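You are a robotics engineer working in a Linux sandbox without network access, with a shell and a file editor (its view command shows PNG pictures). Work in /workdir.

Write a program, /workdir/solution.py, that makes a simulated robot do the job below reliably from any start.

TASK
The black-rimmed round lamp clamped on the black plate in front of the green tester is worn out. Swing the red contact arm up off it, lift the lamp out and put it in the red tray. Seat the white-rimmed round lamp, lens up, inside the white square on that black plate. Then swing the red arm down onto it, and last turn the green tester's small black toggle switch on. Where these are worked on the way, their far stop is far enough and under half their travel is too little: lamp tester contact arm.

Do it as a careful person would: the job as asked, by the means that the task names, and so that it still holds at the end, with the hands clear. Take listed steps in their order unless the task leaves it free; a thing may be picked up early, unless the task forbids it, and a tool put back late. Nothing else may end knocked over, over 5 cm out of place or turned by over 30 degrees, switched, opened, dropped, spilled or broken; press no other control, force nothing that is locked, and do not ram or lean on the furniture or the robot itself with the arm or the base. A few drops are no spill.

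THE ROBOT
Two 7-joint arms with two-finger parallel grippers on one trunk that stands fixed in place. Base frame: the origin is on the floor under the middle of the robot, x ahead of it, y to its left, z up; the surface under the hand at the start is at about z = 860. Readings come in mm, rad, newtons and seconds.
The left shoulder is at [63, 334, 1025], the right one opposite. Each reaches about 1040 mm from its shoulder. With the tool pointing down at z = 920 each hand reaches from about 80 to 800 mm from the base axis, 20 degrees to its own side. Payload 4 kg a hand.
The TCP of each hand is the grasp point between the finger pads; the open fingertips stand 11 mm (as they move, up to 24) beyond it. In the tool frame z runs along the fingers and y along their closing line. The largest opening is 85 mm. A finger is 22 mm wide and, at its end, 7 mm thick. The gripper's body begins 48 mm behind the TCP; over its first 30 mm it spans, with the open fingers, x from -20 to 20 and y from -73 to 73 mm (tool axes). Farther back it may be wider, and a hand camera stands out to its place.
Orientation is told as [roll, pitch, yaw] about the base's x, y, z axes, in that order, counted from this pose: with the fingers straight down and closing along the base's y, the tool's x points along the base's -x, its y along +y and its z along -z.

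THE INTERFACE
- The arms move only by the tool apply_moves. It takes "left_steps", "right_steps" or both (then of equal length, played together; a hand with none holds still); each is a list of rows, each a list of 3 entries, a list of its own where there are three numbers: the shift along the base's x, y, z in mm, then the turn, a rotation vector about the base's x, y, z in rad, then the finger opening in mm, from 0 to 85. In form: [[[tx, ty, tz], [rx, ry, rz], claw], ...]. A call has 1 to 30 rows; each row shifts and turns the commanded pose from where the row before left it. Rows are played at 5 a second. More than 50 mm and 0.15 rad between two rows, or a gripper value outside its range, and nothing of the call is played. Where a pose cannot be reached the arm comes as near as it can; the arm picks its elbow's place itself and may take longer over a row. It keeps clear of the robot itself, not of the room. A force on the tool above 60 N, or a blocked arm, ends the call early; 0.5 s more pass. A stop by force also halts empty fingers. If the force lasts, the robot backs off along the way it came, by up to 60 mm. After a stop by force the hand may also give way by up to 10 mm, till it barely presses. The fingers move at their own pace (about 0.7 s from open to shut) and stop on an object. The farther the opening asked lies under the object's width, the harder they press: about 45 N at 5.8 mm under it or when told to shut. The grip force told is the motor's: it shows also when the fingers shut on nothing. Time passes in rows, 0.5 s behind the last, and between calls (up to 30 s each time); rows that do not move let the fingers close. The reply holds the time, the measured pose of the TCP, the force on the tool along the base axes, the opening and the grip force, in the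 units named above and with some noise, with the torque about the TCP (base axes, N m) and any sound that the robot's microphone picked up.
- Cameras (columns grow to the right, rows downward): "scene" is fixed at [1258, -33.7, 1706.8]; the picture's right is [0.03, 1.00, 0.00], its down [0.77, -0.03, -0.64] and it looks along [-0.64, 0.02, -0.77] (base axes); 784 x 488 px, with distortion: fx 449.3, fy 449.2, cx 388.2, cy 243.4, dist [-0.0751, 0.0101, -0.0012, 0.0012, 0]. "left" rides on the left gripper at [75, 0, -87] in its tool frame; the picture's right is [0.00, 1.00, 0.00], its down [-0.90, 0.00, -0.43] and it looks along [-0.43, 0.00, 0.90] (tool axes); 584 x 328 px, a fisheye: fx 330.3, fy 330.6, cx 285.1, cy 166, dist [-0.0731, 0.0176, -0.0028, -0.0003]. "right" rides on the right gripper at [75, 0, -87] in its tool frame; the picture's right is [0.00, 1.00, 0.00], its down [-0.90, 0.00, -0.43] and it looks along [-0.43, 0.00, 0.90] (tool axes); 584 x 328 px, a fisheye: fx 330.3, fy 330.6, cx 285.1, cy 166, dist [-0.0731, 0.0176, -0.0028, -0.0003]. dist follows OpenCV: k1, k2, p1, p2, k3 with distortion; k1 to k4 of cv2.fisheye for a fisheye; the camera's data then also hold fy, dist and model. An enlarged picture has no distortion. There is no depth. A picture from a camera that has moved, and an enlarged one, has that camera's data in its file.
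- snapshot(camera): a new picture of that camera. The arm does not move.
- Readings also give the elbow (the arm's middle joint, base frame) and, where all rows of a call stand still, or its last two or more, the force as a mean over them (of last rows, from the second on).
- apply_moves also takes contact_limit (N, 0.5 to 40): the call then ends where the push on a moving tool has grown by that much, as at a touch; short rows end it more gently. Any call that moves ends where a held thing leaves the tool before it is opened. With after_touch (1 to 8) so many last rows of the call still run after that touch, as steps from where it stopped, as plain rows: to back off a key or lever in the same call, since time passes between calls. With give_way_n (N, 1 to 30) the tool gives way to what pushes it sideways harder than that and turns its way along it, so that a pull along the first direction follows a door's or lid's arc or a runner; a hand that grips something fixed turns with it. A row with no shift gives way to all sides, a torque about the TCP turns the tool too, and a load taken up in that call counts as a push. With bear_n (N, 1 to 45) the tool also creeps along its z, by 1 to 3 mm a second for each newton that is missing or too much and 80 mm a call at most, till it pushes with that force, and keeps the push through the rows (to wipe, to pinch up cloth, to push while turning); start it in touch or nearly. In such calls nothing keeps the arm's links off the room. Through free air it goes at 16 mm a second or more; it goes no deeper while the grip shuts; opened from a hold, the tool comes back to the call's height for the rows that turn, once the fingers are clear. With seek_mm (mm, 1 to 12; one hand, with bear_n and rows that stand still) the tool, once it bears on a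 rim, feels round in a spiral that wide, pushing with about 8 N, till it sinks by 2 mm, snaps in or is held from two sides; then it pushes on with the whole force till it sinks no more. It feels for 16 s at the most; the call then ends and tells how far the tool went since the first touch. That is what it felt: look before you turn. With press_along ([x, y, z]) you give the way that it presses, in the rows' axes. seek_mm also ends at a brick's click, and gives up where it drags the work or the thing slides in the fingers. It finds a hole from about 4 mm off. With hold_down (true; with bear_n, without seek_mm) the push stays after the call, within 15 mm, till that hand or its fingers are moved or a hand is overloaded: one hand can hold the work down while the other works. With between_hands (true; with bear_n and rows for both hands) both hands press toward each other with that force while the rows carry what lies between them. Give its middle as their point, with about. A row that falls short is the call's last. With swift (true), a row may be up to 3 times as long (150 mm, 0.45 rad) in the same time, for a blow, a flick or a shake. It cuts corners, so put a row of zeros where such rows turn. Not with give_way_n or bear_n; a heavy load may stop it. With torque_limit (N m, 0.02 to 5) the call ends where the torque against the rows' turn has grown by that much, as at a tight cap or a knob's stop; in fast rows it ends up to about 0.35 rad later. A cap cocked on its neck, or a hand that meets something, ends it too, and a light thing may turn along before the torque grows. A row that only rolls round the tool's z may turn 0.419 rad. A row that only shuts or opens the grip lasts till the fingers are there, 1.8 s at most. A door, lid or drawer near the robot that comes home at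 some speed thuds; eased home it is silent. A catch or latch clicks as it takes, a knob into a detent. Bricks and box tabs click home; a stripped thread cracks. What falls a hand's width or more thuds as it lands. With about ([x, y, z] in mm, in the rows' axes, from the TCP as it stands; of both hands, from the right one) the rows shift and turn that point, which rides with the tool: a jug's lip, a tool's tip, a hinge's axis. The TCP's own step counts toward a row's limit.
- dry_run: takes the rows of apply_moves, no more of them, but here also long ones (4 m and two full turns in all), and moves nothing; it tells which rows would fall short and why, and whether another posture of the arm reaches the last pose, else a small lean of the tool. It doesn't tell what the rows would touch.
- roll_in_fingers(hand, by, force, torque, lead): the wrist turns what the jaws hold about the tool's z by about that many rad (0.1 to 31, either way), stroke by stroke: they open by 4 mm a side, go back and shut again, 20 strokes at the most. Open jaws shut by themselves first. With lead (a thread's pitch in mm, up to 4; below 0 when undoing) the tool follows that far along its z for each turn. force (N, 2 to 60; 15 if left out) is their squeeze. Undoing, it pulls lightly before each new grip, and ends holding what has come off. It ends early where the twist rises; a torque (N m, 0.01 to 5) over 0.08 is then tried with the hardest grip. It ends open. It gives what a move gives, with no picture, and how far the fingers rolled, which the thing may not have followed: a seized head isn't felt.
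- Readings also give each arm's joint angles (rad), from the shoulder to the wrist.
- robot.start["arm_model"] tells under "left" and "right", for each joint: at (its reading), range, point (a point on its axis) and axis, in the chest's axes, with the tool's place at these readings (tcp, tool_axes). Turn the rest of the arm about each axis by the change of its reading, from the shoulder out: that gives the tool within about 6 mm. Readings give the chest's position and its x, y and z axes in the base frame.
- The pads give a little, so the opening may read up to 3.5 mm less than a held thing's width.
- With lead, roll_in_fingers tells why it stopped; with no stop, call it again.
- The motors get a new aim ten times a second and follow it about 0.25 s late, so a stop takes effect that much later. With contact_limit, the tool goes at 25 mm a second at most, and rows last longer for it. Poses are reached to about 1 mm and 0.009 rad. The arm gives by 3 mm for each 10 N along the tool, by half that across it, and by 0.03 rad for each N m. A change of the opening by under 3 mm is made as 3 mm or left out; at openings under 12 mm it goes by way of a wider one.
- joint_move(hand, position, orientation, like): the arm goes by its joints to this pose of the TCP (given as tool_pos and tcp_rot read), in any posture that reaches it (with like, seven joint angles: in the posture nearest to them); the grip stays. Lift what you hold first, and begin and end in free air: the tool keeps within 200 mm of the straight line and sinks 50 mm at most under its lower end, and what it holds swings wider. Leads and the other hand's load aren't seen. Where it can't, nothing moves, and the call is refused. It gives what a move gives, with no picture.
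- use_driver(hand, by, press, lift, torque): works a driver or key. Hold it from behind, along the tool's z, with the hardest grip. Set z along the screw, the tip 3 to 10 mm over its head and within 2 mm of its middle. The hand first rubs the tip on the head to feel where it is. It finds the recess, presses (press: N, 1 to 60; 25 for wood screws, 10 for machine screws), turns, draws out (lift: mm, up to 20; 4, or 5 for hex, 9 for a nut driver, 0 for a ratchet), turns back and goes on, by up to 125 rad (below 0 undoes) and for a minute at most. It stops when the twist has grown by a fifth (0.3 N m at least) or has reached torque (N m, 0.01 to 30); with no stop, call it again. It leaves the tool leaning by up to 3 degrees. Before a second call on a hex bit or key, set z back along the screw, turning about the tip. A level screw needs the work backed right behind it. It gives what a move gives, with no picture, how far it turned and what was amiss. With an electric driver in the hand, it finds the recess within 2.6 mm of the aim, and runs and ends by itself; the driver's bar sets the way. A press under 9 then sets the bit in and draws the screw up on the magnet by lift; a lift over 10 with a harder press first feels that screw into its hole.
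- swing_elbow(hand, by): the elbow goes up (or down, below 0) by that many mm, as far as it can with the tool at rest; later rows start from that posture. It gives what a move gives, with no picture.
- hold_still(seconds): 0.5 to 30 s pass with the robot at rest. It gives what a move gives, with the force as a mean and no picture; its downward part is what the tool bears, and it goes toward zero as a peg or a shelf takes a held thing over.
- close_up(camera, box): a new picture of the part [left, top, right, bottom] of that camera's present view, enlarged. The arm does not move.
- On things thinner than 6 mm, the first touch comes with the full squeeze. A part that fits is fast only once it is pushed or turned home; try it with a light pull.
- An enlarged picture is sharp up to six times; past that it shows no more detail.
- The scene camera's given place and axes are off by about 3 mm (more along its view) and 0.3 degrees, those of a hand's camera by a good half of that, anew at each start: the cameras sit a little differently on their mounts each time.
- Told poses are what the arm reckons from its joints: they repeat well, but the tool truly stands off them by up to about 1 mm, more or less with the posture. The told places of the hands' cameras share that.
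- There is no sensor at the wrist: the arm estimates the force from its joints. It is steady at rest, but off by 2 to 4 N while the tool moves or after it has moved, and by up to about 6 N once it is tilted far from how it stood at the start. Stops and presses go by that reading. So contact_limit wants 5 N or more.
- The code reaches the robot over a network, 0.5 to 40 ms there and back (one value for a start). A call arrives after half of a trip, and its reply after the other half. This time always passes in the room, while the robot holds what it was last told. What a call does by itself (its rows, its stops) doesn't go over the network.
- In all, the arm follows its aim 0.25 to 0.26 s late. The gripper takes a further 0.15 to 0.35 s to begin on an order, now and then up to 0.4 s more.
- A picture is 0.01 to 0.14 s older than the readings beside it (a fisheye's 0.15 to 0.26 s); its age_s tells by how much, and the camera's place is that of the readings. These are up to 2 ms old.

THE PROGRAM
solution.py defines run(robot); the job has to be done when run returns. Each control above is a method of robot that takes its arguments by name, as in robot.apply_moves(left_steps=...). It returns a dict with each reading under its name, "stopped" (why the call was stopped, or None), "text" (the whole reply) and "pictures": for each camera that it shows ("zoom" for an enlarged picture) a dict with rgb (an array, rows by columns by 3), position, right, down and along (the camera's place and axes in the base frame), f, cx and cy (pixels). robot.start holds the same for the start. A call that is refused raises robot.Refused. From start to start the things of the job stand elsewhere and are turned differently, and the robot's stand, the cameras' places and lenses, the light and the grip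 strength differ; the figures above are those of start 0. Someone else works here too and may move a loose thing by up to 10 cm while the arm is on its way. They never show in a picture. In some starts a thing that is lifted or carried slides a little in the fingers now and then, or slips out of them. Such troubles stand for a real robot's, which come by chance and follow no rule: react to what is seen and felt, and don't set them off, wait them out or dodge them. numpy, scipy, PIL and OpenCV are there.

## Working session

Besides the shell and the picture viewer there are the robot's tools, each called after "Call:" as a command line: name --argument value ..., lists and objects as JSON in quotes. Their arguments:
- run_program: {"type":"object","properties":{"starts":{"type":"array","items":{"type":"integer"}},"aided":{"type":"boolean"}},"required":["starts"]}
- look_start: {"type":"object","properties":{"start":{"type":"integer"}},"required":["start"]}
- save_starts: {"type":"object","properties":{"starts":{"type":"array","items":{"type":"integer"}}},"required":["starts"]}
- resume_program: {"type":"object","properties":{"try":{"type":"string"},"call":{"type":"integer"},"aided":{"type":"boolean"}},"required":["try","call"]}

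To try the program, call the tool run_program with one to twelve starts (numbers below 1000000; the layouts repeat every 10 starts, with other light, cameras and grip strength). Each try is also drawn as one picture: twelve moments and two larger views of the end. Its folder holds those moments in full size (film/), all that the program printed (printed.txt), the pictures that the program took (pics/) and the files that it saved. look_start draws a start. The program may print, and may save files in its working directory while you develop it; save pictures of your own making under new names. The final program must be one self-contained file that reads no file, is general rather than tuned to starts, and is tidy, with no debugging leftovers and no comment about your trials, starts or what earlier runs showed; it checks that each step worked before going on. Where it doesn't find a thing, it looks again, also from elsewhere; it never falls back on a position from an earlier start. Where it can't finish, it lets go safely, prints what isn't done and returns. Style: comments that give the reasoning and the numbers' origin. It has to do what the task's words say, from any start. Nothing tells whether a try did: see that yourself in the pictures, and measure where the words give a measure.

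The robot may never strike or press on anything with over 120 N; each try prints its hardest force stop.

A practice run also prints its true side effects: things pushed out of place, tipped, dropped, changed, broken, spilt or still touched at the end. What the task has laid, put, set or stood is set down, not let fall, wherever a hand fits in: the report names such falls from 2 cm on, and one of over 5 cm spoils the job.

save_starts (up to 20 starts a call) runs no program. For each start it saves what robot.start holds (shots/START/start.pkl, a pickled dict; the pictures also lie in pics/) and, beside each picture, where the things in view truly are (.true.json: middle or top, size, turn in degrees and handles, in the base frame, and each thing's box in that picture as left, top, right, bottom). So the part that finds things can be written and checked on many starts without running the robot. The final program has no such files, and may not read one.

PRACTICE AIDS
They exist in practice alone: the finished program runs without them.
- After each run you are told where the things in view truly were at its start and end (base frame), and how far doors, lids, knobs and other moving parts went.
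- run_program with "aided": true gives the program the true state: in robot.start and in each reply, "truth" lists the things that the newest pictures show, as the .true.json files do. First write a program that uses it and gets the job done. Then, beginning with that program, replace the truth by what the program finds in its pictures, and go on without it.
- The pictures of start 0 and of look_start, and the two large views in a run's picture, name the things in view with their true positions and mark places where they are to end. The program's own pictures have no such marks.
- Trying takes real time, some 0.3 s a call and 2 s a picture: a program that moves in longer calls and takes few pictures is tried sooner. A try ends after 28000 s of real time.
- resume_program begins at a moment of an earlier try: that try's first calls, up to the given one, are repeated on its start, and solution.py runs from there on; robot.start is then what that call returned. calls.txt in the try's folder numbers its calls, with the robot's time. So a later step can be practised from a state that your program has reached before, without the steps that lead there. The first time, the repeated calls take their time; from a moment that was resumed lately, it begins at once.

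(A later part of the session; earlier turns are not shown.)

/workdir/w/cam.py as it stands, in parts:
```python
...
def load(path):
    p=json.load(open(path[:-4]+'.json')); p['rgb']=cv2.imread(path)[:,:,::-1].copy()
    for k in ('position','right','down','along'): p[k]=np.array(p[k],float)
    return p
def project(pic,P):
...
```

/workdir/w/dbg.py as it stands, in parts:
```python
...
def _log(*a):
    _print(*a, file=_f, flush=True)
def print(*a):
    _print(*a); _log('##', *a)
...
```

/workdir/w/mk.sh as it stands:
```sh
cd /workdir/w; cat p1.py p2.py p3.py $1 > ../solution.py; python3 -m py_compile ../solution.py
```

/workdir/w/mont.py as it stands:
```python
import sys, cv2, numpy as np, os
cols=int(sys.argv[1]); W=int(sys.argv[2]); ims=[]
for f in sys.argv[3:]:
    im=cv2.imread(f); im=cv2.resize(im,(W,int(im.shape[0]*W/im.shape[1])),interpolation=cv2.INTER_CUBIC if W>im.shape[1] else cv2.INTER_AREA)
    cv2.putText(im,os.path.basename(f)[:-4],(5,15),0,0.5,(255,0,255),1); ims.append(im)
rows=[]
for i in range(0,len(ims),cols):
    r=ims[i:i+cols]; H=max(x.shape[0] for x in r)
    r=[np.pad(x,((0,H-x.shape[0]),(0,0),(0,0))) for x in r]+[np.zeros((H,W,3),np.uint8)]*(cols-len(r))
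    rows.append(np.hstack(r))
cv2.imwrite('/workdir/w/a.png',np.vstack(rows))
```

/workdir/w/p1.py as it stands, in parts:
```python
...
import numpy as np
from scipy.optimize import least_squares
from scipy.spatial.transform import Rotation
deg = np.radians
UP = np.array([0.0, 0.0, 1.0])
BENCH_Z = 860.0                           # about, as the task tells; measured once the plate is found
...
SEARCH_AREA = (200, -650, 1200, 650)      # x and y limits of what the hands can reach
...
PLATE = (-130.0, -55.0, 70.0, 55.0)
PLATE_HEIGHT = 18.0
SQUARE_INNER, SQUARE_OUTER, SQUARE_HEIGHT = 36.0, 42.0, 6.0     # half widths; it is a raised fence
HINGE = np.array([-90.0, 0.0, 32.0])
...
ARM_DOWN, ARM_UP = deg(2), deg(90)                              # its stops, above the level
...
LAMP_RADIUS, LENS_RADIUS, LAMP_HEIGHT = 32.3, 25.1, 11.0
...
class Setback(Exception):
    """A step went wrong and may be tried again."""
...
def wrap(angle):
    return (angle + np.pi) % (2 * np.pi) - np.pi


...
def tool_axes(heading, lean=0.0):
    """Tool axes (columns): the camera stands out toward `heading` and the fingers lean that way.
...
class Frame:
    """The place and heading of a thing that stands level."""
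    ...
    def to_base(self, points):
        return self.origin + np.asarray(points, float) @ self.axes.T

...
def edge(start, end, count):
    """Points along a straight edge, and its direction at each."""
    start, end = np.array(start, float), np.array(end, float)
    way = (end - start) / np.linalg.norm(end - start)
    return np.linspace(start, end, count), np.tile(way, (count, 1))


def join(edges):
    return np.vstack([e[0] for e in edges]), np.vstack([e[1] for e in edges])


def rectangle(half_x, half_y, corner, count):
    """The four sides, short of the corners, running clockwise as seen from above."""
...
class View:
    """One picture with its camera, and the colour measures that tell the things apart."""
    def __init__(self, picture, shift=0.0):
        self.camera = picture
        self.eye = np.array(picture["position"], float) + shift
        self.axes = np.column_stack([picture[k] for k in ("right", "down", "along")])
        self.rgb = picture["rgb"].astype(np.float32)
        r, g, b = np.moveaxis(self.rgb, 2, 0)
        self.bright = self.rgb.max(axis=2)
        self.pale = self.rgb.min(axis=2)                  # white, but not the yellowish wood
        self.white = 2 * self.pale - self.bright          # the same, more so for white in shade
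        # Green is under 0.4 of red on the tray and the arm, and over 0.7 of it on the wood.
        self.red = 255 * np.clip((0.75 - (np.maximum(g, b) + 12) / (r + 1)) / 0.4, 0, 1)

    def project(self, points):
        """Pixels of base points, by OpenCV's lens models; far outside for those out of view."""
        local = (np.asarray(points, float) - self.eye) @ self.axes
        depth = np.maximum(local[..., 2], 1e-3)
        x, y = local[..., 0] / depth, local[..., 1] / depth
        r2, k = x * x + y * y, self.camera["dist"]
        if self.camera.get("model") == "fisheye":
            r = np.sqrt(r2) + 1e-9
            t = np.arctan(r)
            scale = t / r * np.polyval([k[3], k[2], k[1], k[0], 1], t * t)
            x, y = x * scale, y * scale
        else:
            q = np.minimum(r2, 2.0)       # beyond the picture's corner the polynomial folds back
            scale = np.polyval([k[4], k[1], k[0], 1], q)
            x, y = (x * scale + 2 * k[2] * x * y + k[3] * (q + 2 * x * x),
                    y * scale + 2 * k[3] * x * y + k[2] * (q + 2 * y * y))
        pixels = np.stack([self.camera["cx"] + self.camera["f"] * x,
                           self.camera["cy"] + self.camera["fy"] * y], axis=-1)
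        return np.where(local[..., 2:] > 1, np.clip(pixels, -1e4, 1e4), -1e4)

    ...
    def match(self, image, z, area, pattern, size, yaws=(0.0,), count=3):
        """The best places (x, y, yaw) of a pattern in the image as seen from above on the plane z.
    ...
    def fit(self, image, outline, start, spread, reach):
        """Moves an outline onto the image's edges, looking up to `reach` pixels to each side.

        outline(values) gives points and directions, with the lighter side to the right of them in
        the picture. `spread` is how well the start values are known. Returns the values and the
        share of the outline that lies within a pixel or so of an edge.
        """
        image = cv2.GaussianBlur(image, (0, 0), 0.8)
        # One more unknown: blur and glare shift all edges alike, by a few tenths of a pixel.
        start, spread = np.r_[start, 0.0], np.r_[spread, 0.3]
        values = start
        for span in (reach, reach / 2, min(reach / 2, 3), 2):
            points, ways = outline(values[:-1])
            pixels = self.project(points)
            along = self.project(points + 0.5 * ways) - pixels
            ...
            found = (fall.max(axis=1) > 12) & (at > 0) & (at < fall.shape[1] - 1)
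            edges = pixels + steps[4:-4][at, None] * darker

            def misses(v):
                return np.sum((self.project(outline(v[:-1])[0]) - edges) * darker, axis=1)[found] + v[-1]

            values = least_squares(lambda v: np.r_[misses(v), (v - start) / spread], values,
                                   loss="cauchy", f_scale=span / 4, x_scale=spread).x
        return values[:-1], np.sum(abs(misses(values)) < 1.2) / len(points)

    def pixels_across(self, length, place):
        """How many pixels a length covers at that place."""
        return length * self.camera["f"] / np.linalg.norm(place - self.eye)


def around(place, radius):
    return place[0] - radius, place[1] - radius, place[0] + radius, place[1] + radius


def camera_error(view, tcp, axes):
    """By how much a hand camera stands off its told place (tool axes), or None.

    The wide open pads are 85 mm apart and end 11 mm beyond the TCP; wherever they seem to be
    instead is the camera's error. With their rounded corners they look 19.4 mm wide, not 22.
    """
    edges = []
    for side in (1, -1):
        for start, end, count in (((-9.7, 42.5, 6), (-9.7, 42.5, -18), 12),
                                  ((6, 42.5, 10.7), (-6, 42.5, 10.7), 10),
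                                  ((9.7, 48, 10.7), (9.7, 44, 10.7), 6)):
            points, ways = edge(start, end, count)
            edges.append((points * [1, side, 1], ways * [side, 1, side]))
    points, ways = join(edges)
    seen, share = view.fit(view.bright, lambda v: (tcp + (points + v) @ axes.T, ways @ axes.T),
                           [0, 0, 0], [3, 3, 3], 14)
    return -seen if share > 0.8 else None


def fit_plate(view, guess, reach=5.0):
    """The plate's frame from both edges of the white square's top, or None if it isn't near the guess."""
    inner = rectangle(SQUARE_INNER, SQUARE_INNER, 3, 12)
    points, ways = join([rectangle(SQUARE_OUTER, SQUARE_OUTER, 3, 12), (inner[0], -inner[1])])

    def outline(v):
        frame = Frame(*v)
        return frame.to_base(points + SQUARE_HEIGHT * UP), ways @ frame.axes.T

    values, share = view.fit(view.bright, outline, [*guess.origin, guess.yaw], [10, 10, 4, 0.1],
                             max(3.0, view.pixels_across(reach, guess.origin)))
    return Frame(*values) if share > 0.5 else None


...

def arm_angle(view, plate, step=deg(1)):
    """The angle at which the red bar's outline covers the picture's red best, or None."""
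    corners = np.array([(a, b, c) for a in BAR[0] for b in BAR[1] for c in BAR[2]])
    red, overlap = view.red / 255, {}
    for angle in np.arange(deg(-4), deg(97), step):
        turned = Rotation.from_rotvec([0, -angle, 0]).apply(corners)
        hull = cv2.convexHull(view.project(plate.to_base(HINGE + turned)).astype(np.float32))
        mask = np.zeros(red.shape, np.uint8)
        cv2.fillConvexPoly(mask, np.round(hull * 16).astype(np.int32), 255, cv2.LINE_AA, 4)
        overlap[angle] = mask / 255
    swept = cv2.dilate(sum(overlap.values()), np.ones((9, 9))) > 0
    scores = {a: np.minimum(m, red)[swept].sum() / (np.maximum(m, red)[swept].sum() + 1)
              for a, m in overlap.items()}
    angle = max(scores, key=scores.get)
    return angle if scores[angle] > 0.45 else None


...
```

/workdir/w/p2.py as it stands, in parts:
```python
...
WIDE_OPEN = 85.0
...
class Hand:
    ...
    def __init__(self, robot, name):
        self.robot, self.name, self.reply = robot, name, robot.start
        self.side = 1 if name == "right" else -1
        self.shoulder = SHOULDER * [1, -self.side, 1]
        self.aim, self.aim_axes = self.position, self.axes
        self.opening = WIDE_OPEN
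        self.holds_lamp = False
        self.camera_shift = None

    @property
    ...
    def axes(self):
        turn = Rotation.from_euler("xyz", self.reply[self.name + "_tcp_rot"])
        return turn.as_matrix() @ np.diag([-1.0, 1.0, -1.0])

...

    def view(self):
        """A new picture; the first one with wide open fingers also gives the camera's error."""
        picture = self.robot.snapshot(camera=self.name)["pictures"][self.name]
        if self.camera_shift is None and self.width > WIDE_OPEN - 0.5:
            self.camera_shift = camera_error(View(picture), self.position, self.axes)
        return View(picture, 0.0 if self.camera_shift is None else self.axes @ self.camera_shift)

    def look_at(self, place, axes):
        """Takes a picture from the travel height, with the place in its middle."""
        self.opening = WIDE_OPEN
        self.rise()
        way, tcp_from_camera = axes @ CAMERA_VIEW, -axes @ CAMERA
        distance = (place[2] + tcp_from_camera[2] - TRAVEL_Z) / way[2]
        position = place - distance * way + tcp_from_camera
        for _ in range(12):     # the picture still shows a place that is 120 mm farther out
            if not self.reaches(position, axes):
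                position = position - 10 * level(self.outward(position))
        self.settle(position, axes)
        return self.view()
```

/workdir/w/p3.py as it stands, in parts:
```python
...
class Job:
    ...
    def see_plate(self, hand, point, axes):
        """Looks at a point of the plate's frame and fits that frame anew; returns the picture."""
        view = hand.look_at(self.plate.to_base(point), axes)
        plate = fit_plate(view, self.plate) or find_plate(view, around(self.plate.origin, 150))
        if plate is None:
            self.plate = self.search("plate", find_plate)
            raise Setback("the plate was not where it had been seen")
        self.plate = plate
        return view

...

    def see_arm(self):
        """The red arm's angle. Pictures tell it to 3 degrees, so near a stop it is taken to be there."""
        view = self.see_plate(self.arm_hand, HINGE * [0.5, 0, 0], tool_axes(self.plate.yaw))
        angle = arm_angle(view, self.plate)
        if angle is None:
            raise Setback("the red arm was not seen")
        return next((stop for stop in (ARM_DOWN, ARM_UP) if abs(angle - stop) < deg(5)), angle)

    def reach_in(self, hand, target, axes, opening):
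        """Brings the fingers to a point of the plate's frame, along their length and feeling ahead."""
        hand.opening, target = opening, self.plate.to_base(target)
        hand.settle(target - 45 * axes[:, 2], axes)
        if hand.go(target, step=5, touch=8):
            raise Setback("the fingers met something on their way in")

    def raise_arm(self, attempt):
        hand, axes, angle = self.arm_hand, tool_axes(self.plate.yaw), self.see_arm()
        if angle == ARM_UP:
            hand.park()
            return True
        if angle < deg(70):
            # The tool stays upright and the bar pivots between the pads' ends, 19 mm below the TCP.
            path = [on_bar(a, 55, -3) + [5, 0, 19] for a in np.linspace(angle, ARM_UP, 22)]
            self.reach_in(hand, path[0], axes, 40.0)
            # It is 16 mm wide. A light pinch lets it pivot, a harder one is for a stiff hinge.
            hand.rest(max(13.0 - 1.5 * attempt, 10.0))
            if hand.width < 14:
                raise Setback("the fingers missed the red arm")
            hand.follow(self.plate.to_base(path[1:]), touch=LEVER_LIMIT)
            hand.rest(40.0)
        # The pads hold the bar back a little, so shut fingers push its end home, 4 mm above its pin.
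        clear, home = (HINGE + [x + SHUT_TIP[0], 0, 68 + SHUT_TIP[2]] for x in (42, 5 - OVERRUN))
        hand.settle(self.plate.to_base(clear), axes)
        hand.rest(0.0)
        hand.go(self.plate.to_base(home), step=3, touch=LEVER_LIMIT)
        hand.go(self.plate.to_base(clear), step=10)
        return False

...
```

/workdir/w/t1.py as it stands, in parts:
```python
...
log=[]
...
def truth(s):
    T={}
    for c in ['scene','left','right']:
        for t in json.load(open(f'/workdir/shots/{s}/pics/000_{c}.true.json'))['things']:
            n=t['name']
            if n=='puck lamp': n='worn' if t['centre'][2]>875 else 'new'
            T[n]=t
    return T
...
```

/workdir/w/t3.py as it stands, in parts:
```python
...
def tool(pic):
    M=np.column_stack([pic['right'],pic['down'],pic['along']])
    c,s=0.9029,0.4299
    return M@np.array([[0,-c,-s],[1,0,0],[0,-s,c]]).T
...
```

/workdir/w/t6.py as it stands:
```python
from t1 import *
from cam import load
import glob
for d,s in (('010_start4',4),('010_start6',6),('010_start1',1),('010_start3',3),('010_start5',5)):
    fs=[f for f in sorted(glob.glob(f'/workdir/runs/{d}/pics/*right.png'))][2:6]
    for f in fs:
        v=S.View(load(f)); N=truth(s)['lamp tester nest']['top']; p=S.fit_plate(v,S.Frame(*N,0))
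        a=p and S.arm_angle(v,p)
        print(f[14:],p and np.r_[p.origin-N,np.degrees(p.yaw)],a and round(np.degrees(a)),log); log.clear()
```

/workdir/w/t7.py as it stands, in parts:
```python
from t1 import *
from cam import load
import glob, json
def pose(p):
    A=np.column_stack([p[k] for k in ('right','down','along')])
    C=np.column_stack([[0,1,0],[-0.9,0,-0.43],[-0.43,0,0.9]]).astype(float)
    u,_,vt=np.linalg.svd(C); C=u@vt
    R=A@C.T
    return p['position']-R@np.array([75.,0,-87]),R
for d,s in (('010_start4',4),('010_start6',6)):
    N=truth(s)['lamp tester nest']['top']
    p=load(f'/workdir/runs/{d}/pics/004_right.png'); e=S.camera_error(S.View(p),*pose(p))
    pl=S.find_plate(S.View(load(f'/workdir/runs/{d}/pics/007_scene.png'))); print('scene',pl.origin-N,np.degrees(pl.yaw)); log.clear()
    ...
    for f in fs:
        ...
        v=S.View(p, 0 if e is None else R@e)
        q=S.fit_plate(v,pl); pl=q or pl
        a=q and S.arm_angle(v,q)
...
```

```bash
cd /workdir; cat > w/t8.py <<'E'
from t1 import *
from cam import load
import glob
# colours of bar top, tray floor and the median (wood)
for s in range(20):
    T=truth(s); N=np.array(T['lamp tester nest']['top']); out=[]
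    for c in ('scene','left','right'):
        p=load(f'/workdir/shots/{s}/pics/000_{c}.png'); v=S.View(p)
        def col(P):
            u=v.project(np.array([P])); 
            if not(5<u[0,0]<v.rgb.shape[1]-5 and 5<u[0,1]<v.rgb.shape[0]-5): return None
            x,y=u[0].round().astype(int); w=v.rgb[y-3:y+4,x-3:x+4].reshape(-1,3); return w[(w[:,0]-w[:,1]).argmax()].astype(int)
        out+=[c[0],col(N+[-50,0,40]),col(np.r_[T['reject tray']['centre'][:2],864]),col(N+[-150,60,-18])]
    print(s,*out)
p=load('/workdir/runs/010_start6/pics/011_right.png'); print(p['rgb'][150:250:10,278:283].reshape(-1,15)); print(p['rgb'][100:300:20,100])
E
python3 w/t8.py; python3 w/mont.py 2 1168 runs/010_start6/pics/{001_left,004_right,011_right,007_scene}.png
```

```text
0 s [254  97  85] [255  78  67] [252 225 177] l [252  71  58] None [236 195 139] r [255 109  94] None [248 215 168]
1 s [254 105  90] [250  81  66] [162 145 125] l [250  85  67] None [ 57 137  69] r [49 46 41] None [154 123  90]
2 s [193  53  42] [183  46  40] [167 135  92] l [210  53  41] None [180 150 104] r [247  96  84] [249  88  80] [253 220 169]
3 s [238  61  51] [227  57  49] [208 165 120] l [255  64  48] [255  67  54] [245 195 139] r [252 107  96] [45 40 38] [232 199 150]
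4 s [247  78  67] [250  65  54] [228 184 133] l [240  59  46] [253  81  67] [235 196 141] r [241  93  80] [21 18 16] [237 208 162]
5 s [226  65  55] [220  75  67] [209 172 122] l [242  63  48] [219  50  38] [225 187 129] r [248 101  88] [224  63  54] [227 202 151]
6 s [244  88  79] [231  62  52] [224 193 154] l [255  77  61] None [254 226 158] r [255 124 113] [67 60 57] [254 253 210]
7 s [230  88  81] [218  79  72] [190 165 140] l [243  64  53] [245  72  63] [114 188 130] r [198  81  73] [193  51  42] [149 122  98]
8 s [254  76  64] [255  77  64] [188 154 116] l [253  67  56] None [147 178 119] r [251  99  90] [47 43 42] [185 155 119]
9 s [241 112 105] [232  70  62] [192 169 143] l [232  64  53] None [104 173 115] r [44 40 33] None [210 168 129]
10 s [216  79  70] [218  88  82] [210 183 147] l [254  73  60] None [237 202 145] r [249 115 108] None [236 225 183]
11 s [237  82  70] [229  76  65] [186 157 121] l [246  73  60] None [120 189 124] r [255  98  85] None [196 159 118]
12 s [248  76  61] [232  65  55] [214 174 120] l [220  55  44] None [211 181 131] r [196  72  64] [35 31 30] [191 168 131]
13 s [216  62  52] [209  62  54] [195 161 120] l [252  68  56] [254  76  64] [227 193 138] r [253 114 102] [55 48 46] [255 220 169]
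14 s [217  61  50] [215  55  44] [195 156 112] l [250  69  57] None [229 193 140] r [226  80  70] [30 26 25] [213 182 139]
15 s [251  73  59] [254  73  59] [225 178 123] l [235  67  52] None [223 185 127] r [244 128 113] [68 61 55] [255 254 216]
16 s [215  81  72] [204  56  50] [197 168 128] l [255  80  68] None [245 224 170] r [249 100  85] [54 42 38] [255 227 170]
17 s [250  79  68] [234  63  53] [132 188 127] l [239  64  52] [231  68  57] [ 31 109  53] r [237  83  69] [37 33 30] [194 158 117]
18 s [238  67  57] [245  73  62] [168 141 105] l [255  71  57] None [204 175 129] r [240  94  83] [42 38 36] [174 143 108]
19 s [249 115 108] [231  86  80] [195 174 152] l [254  79  66] None [ 37 126  64] r [191  72  64] None [188 162 126]
[[255 149 134 255 149 135 255 150 135 253 148 132 255 149 134]
 [255 149 134 255 150 135 255 151 136 254 149 136 255 150 138]
 [255 152 139 255 153 139 255 153 139 254 151 138 255 154 140]
 [255 154 141 255 154 142 255 157 142 255 158 143 255 158 143]
 [255 154 141 253 154 141 255 157 143 255 158 144 255 158 144]
 [255 157 144 255 158 145 254 158 145 254 158 144 255 159 145]
 [254 159 146 252 158 145 253 159 146 254 159 147 254 159 147]
 [255 162 150 255 161 149 254 161 148 255 161 150 254 159 147]
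 [255 163 151 254 162 150 255 164 152 255 165 151 254 163 149]
 [255 226 181 255 229 184 255 229 184 255 229 185 255 229 185]]
[[255 233 173]
 [255 229 166]
 [254 219 158]
 [239 196 146]
 [223 183 132]
 [ 54  94  42]
 [ 97 188 108]
 [ 97 214 121]
 [ 90 213 115]
 [ 62  55  49]]
```

View /workdir/w/a.png

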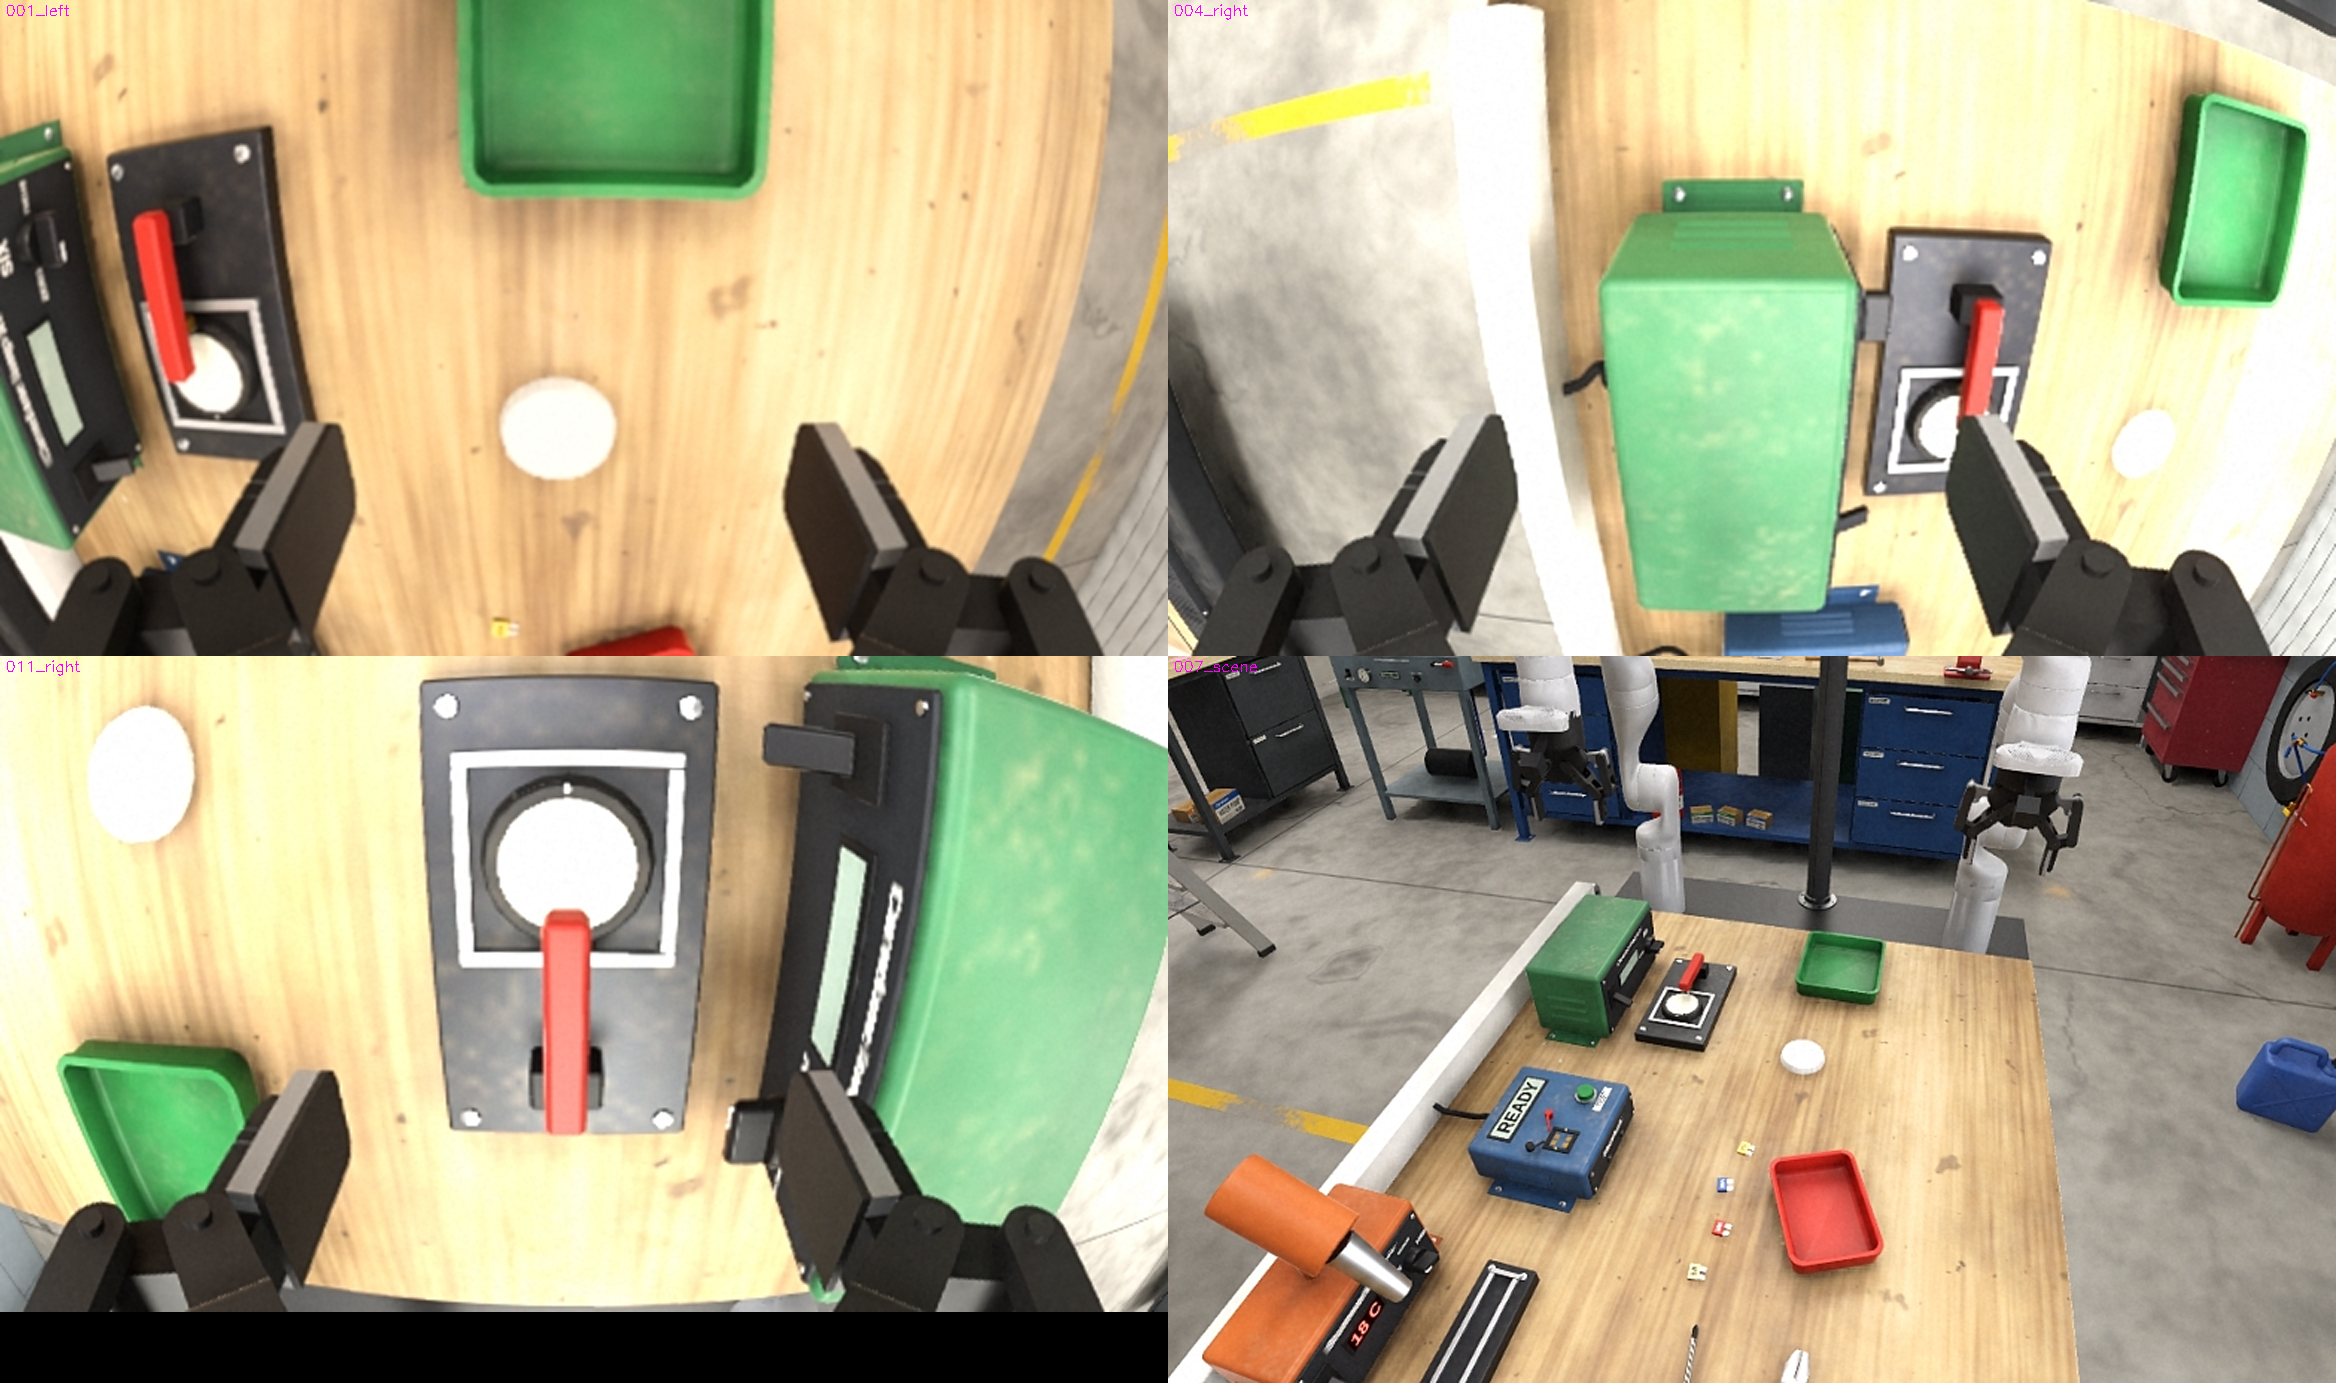

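```bash
cd /workdir; cp w/p1.py w/p1_old.py; python3 - <<'E'
import re
p=open('w/p1.py').read()
old=p[p.index("        # Green is under 0.4 of red"):p.index("    def project(")]
p=p.replace(old,'''        # Red exceeds green by 80 or more on the tray and the arm, in shade as in glare. On the
        # yellowish wood, green exceeds blue by as much as red exceeds green, so that cancels.
        self.red = 255 * np.clip((r - g - np.maximum(g - b, 0) - 15) / 70, 0, 1)

''')
p=p.replace('''the picture. `spread` is how well the start values are known. Returns the values and the
        share of the outline that lies within a pixel or so of an edge.''','''the picture. `spread` is how well the start values are known. Returns the values and the
        share of the outline that lies within a pixel or so of an edge. The share is taken in the
        worst direction: two parallel sides alone fit however far they have slid along.''')
p=p.replace('''        return values[:-1], np.sum(abs(misses(values)) < 1.2) / len(points)
''','''        on_edge = darker[found][abs(misses(values)) < 1.2]
        return values[:-1], eigvalsh(on_edge.T @ on_edge, darker.T @ darker + 1e-6 * np.eye(2))[0]
''')
p=p.replace("from scipy.optimize","from scipy.linalg import eigvalsh\nfrom scipy.optimize")
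old=p[p.index("def fit_plate("):p.index("def arm_angle(")]
p=p.replace(old,'''def white_squares(view, z, area, yaws):
    """The frames of white squares on black, each fitted by both edges of the fence's top."""
    inner = rectangle(SQUARE_INNER, SQUARE_INNER, 3, 12)
    points, ways = join([rectangle(SQUARE_OUTER, SQUARE_OUTER, 3, 12), (inner[0], -inner[1])])

    def pattern(x, y):
        ring = np.maximum(abs(x), abs(y))
        ignored = (ring > PLATE[3]) | (np.hypot(x, y) < LAMP_RADIUS)
        return np.where(ignored, np.nan, 1.0 * ((ring > SQUARE_INNER) & (ring <= SQUARE_OUTER)))

    def outline(v):
        frame = Frame(*v)
        return frame.to_base(points + SQUARE_HEIGHT * UP), ways @ frame.axes.T

    for x, y, yaw in view.match(view.pale, z + SQUARE_HEIGHT, area, pattern, 80, yaws):
        values, share = view.fit(view.bright, outline, [x, y, z, yaw], [10, 10, 4, 0.1],
                                 max(3.0, view.pixels_across(5, np.array([x, y, z]))))
        if share > 0.45:
            yield Frame(*values)


def find_plate(view):
    """Looks for the white square anywhere; the red arm then tells which way the plate is turned."""
    for square in white_squares(view, BENCH_Z + PLATE_HEIGHT, SEARCH_AREA, deg(np.arange(0, 90, 5))):
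        for quarter in range(4):
            plate = Frame(*square.origin, wrap(square.yaw + quarter * np.pi / 2))
            if arm_angle(view, plate, deg(6)) is not None:
                return plate
    return None


def refind_plate(view, plate):
    """The plate's frame in this picture, within 60 mm of where it was seen before, or None."""
    return next(white_squares(view, plate.origin[2], around(plate.origin, 120), [plate.yaw]), None)


''')
open('w/p1.py','w').write(p)
p=open('w/p3.py').read()
p=p.replace("fit_plate(view, self.plate) or find_plate(view, around(self.plate.origin, 150))","refind_plate(view, self.plate)")
p=p.replace("fit_plate(","refind_plate(")
open('w/p3.py','w').write(p)
E
sed -i 's/S.fit_plate/S.refind_plate/g' w/t6.py w/t7.py w/t3.py; python3 w/t7.py; python3 w/t1.py $(seq 0 19); cat w/t3.py
```

```text
scene [ 5.2 -1.8 -0.9] -0.17692297229768428
010_start4/pics/010_right.png [-0.4 -0.1 -0.5  0.1] 2 [0.92]
010_start4/pics/029_right.png [-0.5  0.2 -0.9  0.1] 50 [1.0]
010_start4/pics/053_right.png [-0.2 -0.2 -0.7  0.2] 90 [1.0]
010_start4/pics/063_right.png [-0.4 -0.1 -0.7  0.2] 90 [1.0]
010_start4/pics/077_right.png [-0.4 -0.2 -0.8  0.2] 90 [1.0]
010_start4/pics/087_right.png [-0.3  0.1 -0.7  0.1] 90 [1.0]
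scene [-6.5 -1.7 -0.8] -0.05126160981034019
010_start6/pics/011_right.png [ 1.5  0.3 -0.9  0.1] 2 [0.92]
010_start6/pics/015_right.png [ 1.6 -0.2 -0.7  0.1] 2 [0.92]
010_start6/pics/019_right.png [ 1.5 -0.2 -0.9  0.2] 1 [0.92]
010_start6/pics/023_right.png [ 1.6 -0.3 -0.9  0.1] 2 [0.92]
010_start6/pics/027_right.png [ 1.6 -0.2 -0.8  0.2] 1 [0.92]
010_start6/pics/031_right.png [ 1.5 -0.2 -0.9  0.1] 2 [0.92]
0 P [-1.7 -2.   0.2  0.4] [0.94] new [-4.5 -0.3  0.6] [1.0] worn [-2.6 -2.3  0.1] [1.0] T [-0.8 -1.1  0.6] [1.0] 0.66 0.81 2.4
1 P [-12.1   5.4   0.   -0.2] [0.88] new [-13.7   4.7  -0.1] [0.61] worn [-14.1   5.1  -0.6] [0.93] T [-0.9  2.6 -0.2] [0.5] 0.73 0.68 2.5
2 P [-0.8 -5.3  0.3 -0.1] [0.92] new [-1.9 -3.4  0.4] [0.88] worn [-2.  -4.3 -0.1] [0.95] T [-0.3 -4.9 -0.1] [1.0] 1.0 0.56 2.6
3 P [0.6 1.6 0.9 0.4] [0.92] new [-0.9  1.2  0.4] [1.0] worn [-0.7 -0.1  0. ] [1.0] T [ 1.9  2.3 -0.5] [1.0] 0.81 0.81 2.5
4 P [ 5.2 -1.7 -1.1 -0.2] [0.92] new [ 5.6 -1.3  0.5] [0.68] worn [ 5.  -1.6  0.3] [0.82] T [ 6.3 -4.6  0.1] [1.0] 1.0 0.87 2.6
5 P [ 0.2  1.5  0.6 -0.1] [0.9] new [0.2 2.1 0.6] [1.0] worn [-0.   0.6  0.1] [0.95] T [ 2.3  1.6 -0.1] [1.0] 0.62 0.94 2.6
6 P [-6.3 -1.6 -0.5  0.1] [0.94] new [-8.9 -1.7  0. ] [1.0] worn [-8.1 -2.5 -1.3] [1.0] T [ 0.1  1.5 -0.2] [0.48] 0.87 0.75 2.4
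7 P [-0.7 -1.3 -1.   0.2] [0.94] new [-2.4 -1.3  0.1] [1.0] worn [-1.2 -1.5 -0.5] [1.0] T [-0.8 -1.1  0.6] [0.5] 0.76 0.81 2.1
8 P [-3.4 -0.3  0.1  0. ] [0.9] new [-5.1 -0.5  0.5] [1.0] worn [-4.1 -1.4 -0.3] [1.0] T [-1.9  0.6 -0.2] [1.0] 1.0 1.0 2.2
9 P [-0.   3.7 -1.4  0.2] [0.98] new [-1.8  4.  -0. ] [0.69] worn [ 0.9  3.5 -0.4] [0.98] T [0.9 2.6 0.1] [0.63] 1.0 0.76 2.2
10 P [ 1.4 -2.9 -2.6  0. ] [0.92] new [-0.2 -2.3 -0.2] [0.97] worn [-1.8 -4.1 -4.1] [0.87] T [ 9.7 -4.3  0.8] [0.48] 1.0 0.81 2.3
11 P [ 1.4  3.  -0.4  0.1] [0.88] new [-1.2  3.8  0.2] [0.83] worn [ 0.7  2.5 -0.3] [1.0] T [2.6 3.6 0.4] [1.0] 0.61 0.87 2.4
12 P [ 2.6 -4.6 -7.   0.2] [0.88] new [ 5.6 -6.4  0.2] [0.87] worn [ 5.9 -6.1 -1.2] [1.0] T [ 5.2 -9.1  0.2] [0.85] 0.75 0.94 2.5
13 P [ 4.8  0.5 -0.6 -0.2] [0.86] new [ 5.3 -0.2  0.5] [1.0] worn [ 4.7 -0.4 -0.3] [0.87] T [ 5.4 -1.  -0.4] [1.0] 0.81 0.81 2.5
14 P [-0.4 -6.8  4.6 -0.1] [0.92] new [-3.9 -9.6  0.4] [1.0] worn [ -4.2 -10.9  -0.2] [1.0] T [-0.  -5.5  0.6] [1.0] 1.0 0.62 2.5
15 P [-5.3 -0.1  0.3  0. ] [0.96] new [-5.2  0.4  0.8] [1.0] worn [-5.9 -1.3 -0.2] [1.0] T [-2.9  0.4 -0.1] [1.0] 1.0 0.75 2.6
16 P [ 2.8  4.9 -1.3 -0.2] [0.92] new [3.8 4.9 0.5] [1.0] worn [ 2.5  5.1 -0.1] [0.85] T [ 4.3  2.1 -0.7] [0.98] 0.85 0.74 2.6
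17 P [-2.2 -6.9 -0.1  0.1] [0.9] new [-2.7 -6.7  0.6] [1.0] worn [-2.1 -7.3  0.3] [0.9] T [-2.3 -6.5  0.5] [1.0] 0.81 0.95 2.6
18 P [-4.4  3.2 -1.2  0. ] [0.9] new [-4.9  2.4  0.6] [1.0] worn [-4.   2.7 -0.2] [0.9] T [-5.2  2.6  0. ] [1.0] 0.94 0.87 2.5
19 P [-7.8 -2.3 -0.   0.1] [0.94] new [-10.3  -0.6   0.3] [0.89] worn [-8.3 -2.2 -0.1] [1.0] T [ 1.6 -3.2 -0.4] [0.5] 1.0 0.62 2.6
from t1 import *
from cam import load
import glob
def tool(pic):
    M=np.column_stack([pic['right'],pic['down'],pic['along']])
    c,s=0.9029,0.4299
    return M@np.array([[0,-c,-s],[1,0,0],[0,-s,c]]).T
def sets():
  for s in (0,1,2,3,4,8):
    d=pickle.load(open(f'/workdir/shots/{s}/start.pkl','rb')); T=truth(s); err={}
    for h in ('left','right'):
        R=Rot.from_euler('xyz',d[h+'_tcp_rot']).as_matrix()@np.diag([-1,1,-1.])
        err[h]=S.camera_error(S.View(d['pictures'][h]),np.array(d[h+'_tool_pos']),R)
    fs=[f for f in sorted(glob.glob(f'/workdir/runs/007_start{s}/pics/*.png')) if '000_' not in f]
    vs=[]; e2=[]
    for f in fs:
        pic=load(f); h=f[:-4].split('_')[-1]; A=tool(pic)
        e2.append(S.camera_error(S.View(pic),pic['position']-A@[75,0,-87],A))
        vs.append(S.View(pic,A@err[h]))
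    log.clear()
    yield s,T,err,e2,vs
if __name__=='__main__':
  for s,T,err,e2,vs in sets():
    print(s,err['right'],e2[0],'|',err['left'],*e2[1:])
    N=np.array(T['lamp tester nest']['top']); W=np.array(T['new']['centre'])-[0,0,5.5]; out=[]
    for v in vs[:3]:
        p=S.refind_plate(v,S.Frame(*(N+[2,-2,1]),0.02),5); g=S.fit_lamp(v,S.WORN,N+[1,1,1])
        out+=['P',p and np.r_[p.origin-N,np.degrees(p.yaw)],'w',g if g is None else g-N]
        if v is vs[0]: out+=[np.degrees(S.arm_angle(v,p)).round()]
    print('  ',*out,log); log.clear(); out=[]
    for v in vs[3:5]:
        g=S.fit_lamp(v,S.NEW,W+[1,1,1]); out+=['n',g if g is None else g-W]
    for v in vs[5:]:
        y=S.find_tray(v,860.); out+=['T',y and np.r_[y.origin[:2]-T['reject tray']['centre'][:2],(np.degrees(y.yaw)-T['reject tray']['yaw']+90)%180-90]]
    print('  ',*out,log); log.clear()
```

```bash
cd /workdir; sed -i 's/,0.02),5)/,0.02))/' w/t3.py; sed -i 's/return -seen if share > 0.8 else None/return -seen if share > 0.55 else None/' w/p1.py; python3 w/t3.py; python3 - <<'E'
import sys; sys.path.insert(0,'w')
from t3 import *
for s in (0,1,2,3,4,8):
    for h in ('left','right'):
        o=[]
        for f in sorted(glob.glob(f'/workdir/runs/007_start{s}/pics/*{h}.png')):
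            pic=load(f); A=tool(pic); log.clear(); e=S.camera_error(S.View(pic),pic['position']-A@[75,0,-87],A); o+=[e,log[0]]
        print(s,h,*o)
E
```

```text
0 [ 0.2  0.1 -0.5] None | [ 1.   2.5 -0.1] [ 1.3  2.5 -0.1] [ 1.4  2.5 -0.2] [ 1.4  2.5 -0.2] [ 1.4  2.5 -0.2] [ 1.3  2.5 -0.2] [ 1.4  2.5 -0.2]
   P [-1.2  1.5 -0.6  0.1] w [-1.5  1.4 -0.3] 2.0 P [ 1.1 -1.3  1.3  0. ] w [ 1.  -1.3  2.2] P [ 0.2 -0.8  0.8  0.1] w [ 0.3 -0.9  0.4] [0.92, 0.82, 0.9, 0.76, 0.9, 0.76]
   n [ 0.4 -0.   3.4] n [ 0.6 -0.5  0.3] T [ 1.3 -0.4  0.6] T [ 0.5 -0.6  0.6] [1.0, 0.97, 1.0, 1.0]
1 [-0.5  0.8 -1.8] None | [-0.4  1.1  2. ] [-0.4  0.8  1.7] [-0.4  0.7  1.7] [-0.5  0.8  1.8] [-0.4  0.7  1.7] [-0.5  0.7  1.7] [-0.4  0.7  1.7]
   P [ 1.9 -1.7 -1.1 -0.1] w [ 1.3 -1.8 -1.8] 1.0 P [ 0.3 -1.1 -0.1 -0.1] w [ 0.4 -1.6  0.4] P [-0.2 -1.4  0.1  0.1] w [-0.2 -1.6  0.2] [0.92, 0.82, 0.87, 0.76, 0.9, 0.76]
   n [ 0.6 -0.1  2.1] n [ 0.8 -0.8 -0.1] T [ 1.  -0.7  0.4] T [ 0.8 -1.1  0.4] [1.0, 0.97, 1.0, 0.93]
2 [ 1.8 -1.   0.9] None | [-1.1  0.2  2.5] [-1.5  0.5  2.1] [-1.4  0.5  2.1] [-1.5  0.5  2.1] [-1.4  0.5  2.1] [-1.5  0.5  2.1] [-1.4  0.5  2.1]
   P [ 3.6  0.7 -0.7 -0. ] w [ 3.5  0.7 -0.1] 3.0 P [ 1.5 -0.5  0.2 -0. ] w [ 1.6 -0.8  1.1] P [ 1.  -0.5 -0.3  0. ] w [ 0.9 -0.8  0.1] [0.92, 0.82, 0.87, 0.76, 0.9, 0.76]
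   n [2.  0.8 2.9] n [ 1.7  0.2 -0.1] T [ 2.2  1.  -0.1] T [1.8 0.4 0. ] [1.0, 0.97, 1.0, 0.83]
3 [-1.8  0.7  3. ] None | [0.4 0.8 2. ] [ 0.7 -0.1  1.6] [ 0.8 -0.1  1.6] [ 0.7 -0.   1.7] [ 0.7 -0.1  1.6] [ 0.7 -0.1  1.7] [ 0.7 -0.1  1.6]
   P [ 0.4 -2.3 -0.6 -0.2] w [ 0.4 -2.3  0.3] 2.0 P [-2.1 -2.2 -1.2 -0.2] w [-2.  -2.3  0.2] P [-2.  -1.8 -0.9 -0.2] w [-1.9 -1.9 -0.5] [0.92, 0.81, 0.87, 0.76, 0.9, 0.78]
   n [-1.3 -2.2  1. ] n [-0.8 -2.2 -1.4] T [-1.1 -3.  -0.3] T [-0.9 -2.9 -0.3] [1.0, 1.0, 1.0, 1.0]
4 [-2.7  0.3  0.7] None | [-0.9 -0.5  0.2] [-0.4 -0.7 -0.3] [-0.3 -0.7 -0.4] [-0.5 -0.7 -0.2] [-0.4 -0.7 -0.3] [-0.5 -0.7 -0.2] [-0.5 -0.7 -0.1]
   P [-1.7 -0.  -1.4  0.1] w [-1.8  0.  -0.7] 3.0 P [ 0.7 -0.3 -0.2 -0.1] w [ 0.8 -0.5  1.2] P [ 0.2  0.  -0.   0. ] w [ 0.2 -0.2  0.4] [0.92, 0.81, 0.87, 0.76, 0.9, 0.78]
   n [0.6 0.4 2.8] n [ 0.4 -0.3 -0.4] T [0.4 0.  0. ] T [ 0.4 -0.2  0.1] [0.92, 1.0, 1.0, 1.0]
8 [1.1 1.4 1. ] None | [ 0.4 -0.4  0.2] [ 0.8 -0.3 -0.4] [ 0.7 -0.4 -0.5] [ 0.7 -0.3 -0.3] [ 0.7 -0.3 -0.4] [ 0.7 -0.4 -0.4] [ 0.7 -0.3 -0.5]
   P [-1.7  0.2 -2.7 -0. ] w [-1.9  0.2 -2.2] 2.0 P [ 0.3 -0.5  0.2 -0.1] w [ 0.3 -0.7  1. ] P [ 0.3 -0.3 -0.2 -0.1] w [ 0.3 -0.6 -0.4] [0.92, 0.82, 0.87, 0.76, 0.9, 0.76]
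   n [0.7 0.5 3.4] n [ 0.8 -0.1 -0.2] T [ 1.   0.1 -0.2] T [ 1.  -0.4 -0.3] [0.97, 1.0, 1.0, 0.98]
0 left [ 1.4  2.5 -0.2] 0.67 [ 1.3  2.5 -0.1] 0.75 [ 1.4  2.5 -0.2] 0.67 [ 1.4  2.5 -0.2] 1.0 [ 1.4  2.5 -0.2] 1.0 [ 1.3  2.5 -0.2] 1.0 [ 1.4  2.5 -0.2] 0.87
0 right [ 1.   0.5 -0.6] 0.81 None 0.47
1 left [-0.6  0.8  1.8] 0.73 [-0.4  0.8  1.7] 0.78 [-0.4  0.7  1.7] 0.81 [-0.5  0.8  1.8] 1.0 [-0.4  0.7  1.7] 1.0 [-0.5  0.7  1.7] 1.0 [-0.4  0.7  1.7] 1.0
1 right [-0.6 -0.5 -1.7] 0.68 None 0.01
2 left [-1.5  0.5  2.2] 1.0 [-1.5  0.5  2.1] 0.75 [-1.4  0.5  2.1] 0.62 [-1.5  0.5  2.1] 0.62 [-1.4  0.5  2.1] 1.0 [-1.5  0.5  2.1] 0.75 [-1.4  0.5  2.1] 1.0
2 right [ 0.7 -0.6  0.8] 0.56 None 0.25
3 left [ 0.6 -0.1  1.8] 0.81 [ 0.7 -0.1  1.6] 0.75 [ 0.8 -0.1  1.6] 0.81 [ 0.7 -0.   1.7] 1.0 [ 0.7 -0.1  1.6] 1.0 [ 0.7 -0.1  1.7] 1.0 [ 0.7 -0.1  1.6] 0.75
3 right [-1.  -0.2  2.7] 0.81 None 0.05
4 left [-0.5 -0.7 -0.2] 1.0 [-0.4 -0.7 -0.3] 0.81 [-0.3 -0.7 -0.4] 0.68 [-0.5 -0.7 -0.2] 0.62 [-0.4 -0.7 -0.3] 0.81 [-0.5 -0.7 -0.2] 1.0 [-0.5 -0.7 -0.1] 1.0
4 right [-1.5  0.5  0.6] 0.87 None 0.33
8 left [ 0.7 -0.3 -0.4] 1.0 [ 0.8 -0.3 -0.4] 0.81 [ 0.7 -0.4 -0.5] 0.81 [ 0.7 -0.3 -0.3] 0.81 [ 0.7 -0.3 -0.4] 1.0 [ 0.7 -0.4 -0.4] 1.0 [ 0.7 -0.3 -0.5] 1.0
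8 right [2.  1.8 0.8] 0.94 None 0.38
```

```bash
cd /workdir; python3 - <<'E'
p=open('w/p1.py').read()
p=p.replace('"""By how much a hand camera stands off its told place (tool axes), or None.','"""By how much a hand camera stands off its told place (tool axes), and how well that fits.')
p=p.replace("return -seen if share > 0.55 else None","return -seen, share")
open('w/p1.py','w').write(p)
p=open('w/p2.py').read()
p=p.replace("        self.camera_shift = None\n","        self.camera_shift, self.camera_fit = np.zeros(3), 0.55      # a poorer fit isn't trusted\n")
old=p[p.index("    def view(self):"):p.index("    def look_at(")]
p=p.replace(old,'''    def view(self):
        """A new picture, its camera corrected by the clearest sight of the open fingers so far."""
        picture = self.robot.snapshot(camera=self.name)["pictures"][self.name]
        if self.width > WIDE_OPEN - 0.5:
            shift, share = camera_error(View(picture), self.position, self.axes)
            if share > self.camera_fit:
                self.camera_shift, self.camera_fit = shift, share
        return View(picture, self.axes @ self.camera_shift)

''')
open('w/p2.py','w').write(p)
p=open('w/p3.py').read()
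old=p[p.index("    def see_arm(self):"):p.index("    def reach_in(")]
p=p.replace(old,'''    def see_arm(self, attempt):
        """The red arm's angle. Pictures tell it to 3 degrees, so near a stop it is taken to be there.

        The more often it has been pushed against that stop, the more is put down to the picture.
        """
        view = self.see_plate(self.arm_hand, HINGE * [0.5, 0, 0], tool_axes(self.plate.yaw))
        angle = arm_angle(view, self.plate)
        if angle is None:
            raise Setback("the red arm was not seen")
        return next((stop for stop in (ARM_DOWN, ARM_UP) if abs(angle - stop) < deg(5 + attempt)), angle)

''')
p=p.replace("self.see_arm()","self.see_arm(attempt)")
open('w/p3.py','w').write(p)
E
cat >> w/dbg.py <<'E'
def _wrap(name, fmt):
    f = globals()[name]
    def g(*a, **k):
        r = f(*a, **k); _log('   ', name, fmt(r)); return r
    globals()[name] = g
_fr = lambda r: r and np.r_[r.origin, np.degrees(r.yaw)]
for _n in ('find_plate', 'refind_plate', 'fit_tray'): _wrap(_n, _fr)
_wrap('fit_lamp', lambda r: r)
_wrap('camera_error', lambda r: r)
_wrap('display_shows_text', lambda r: r)
_wrap('arm_angle', lambda r: r and round(np.degrees(r)))
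E
sh w/mk.sh dbg.py
```

```text
(no output)
```

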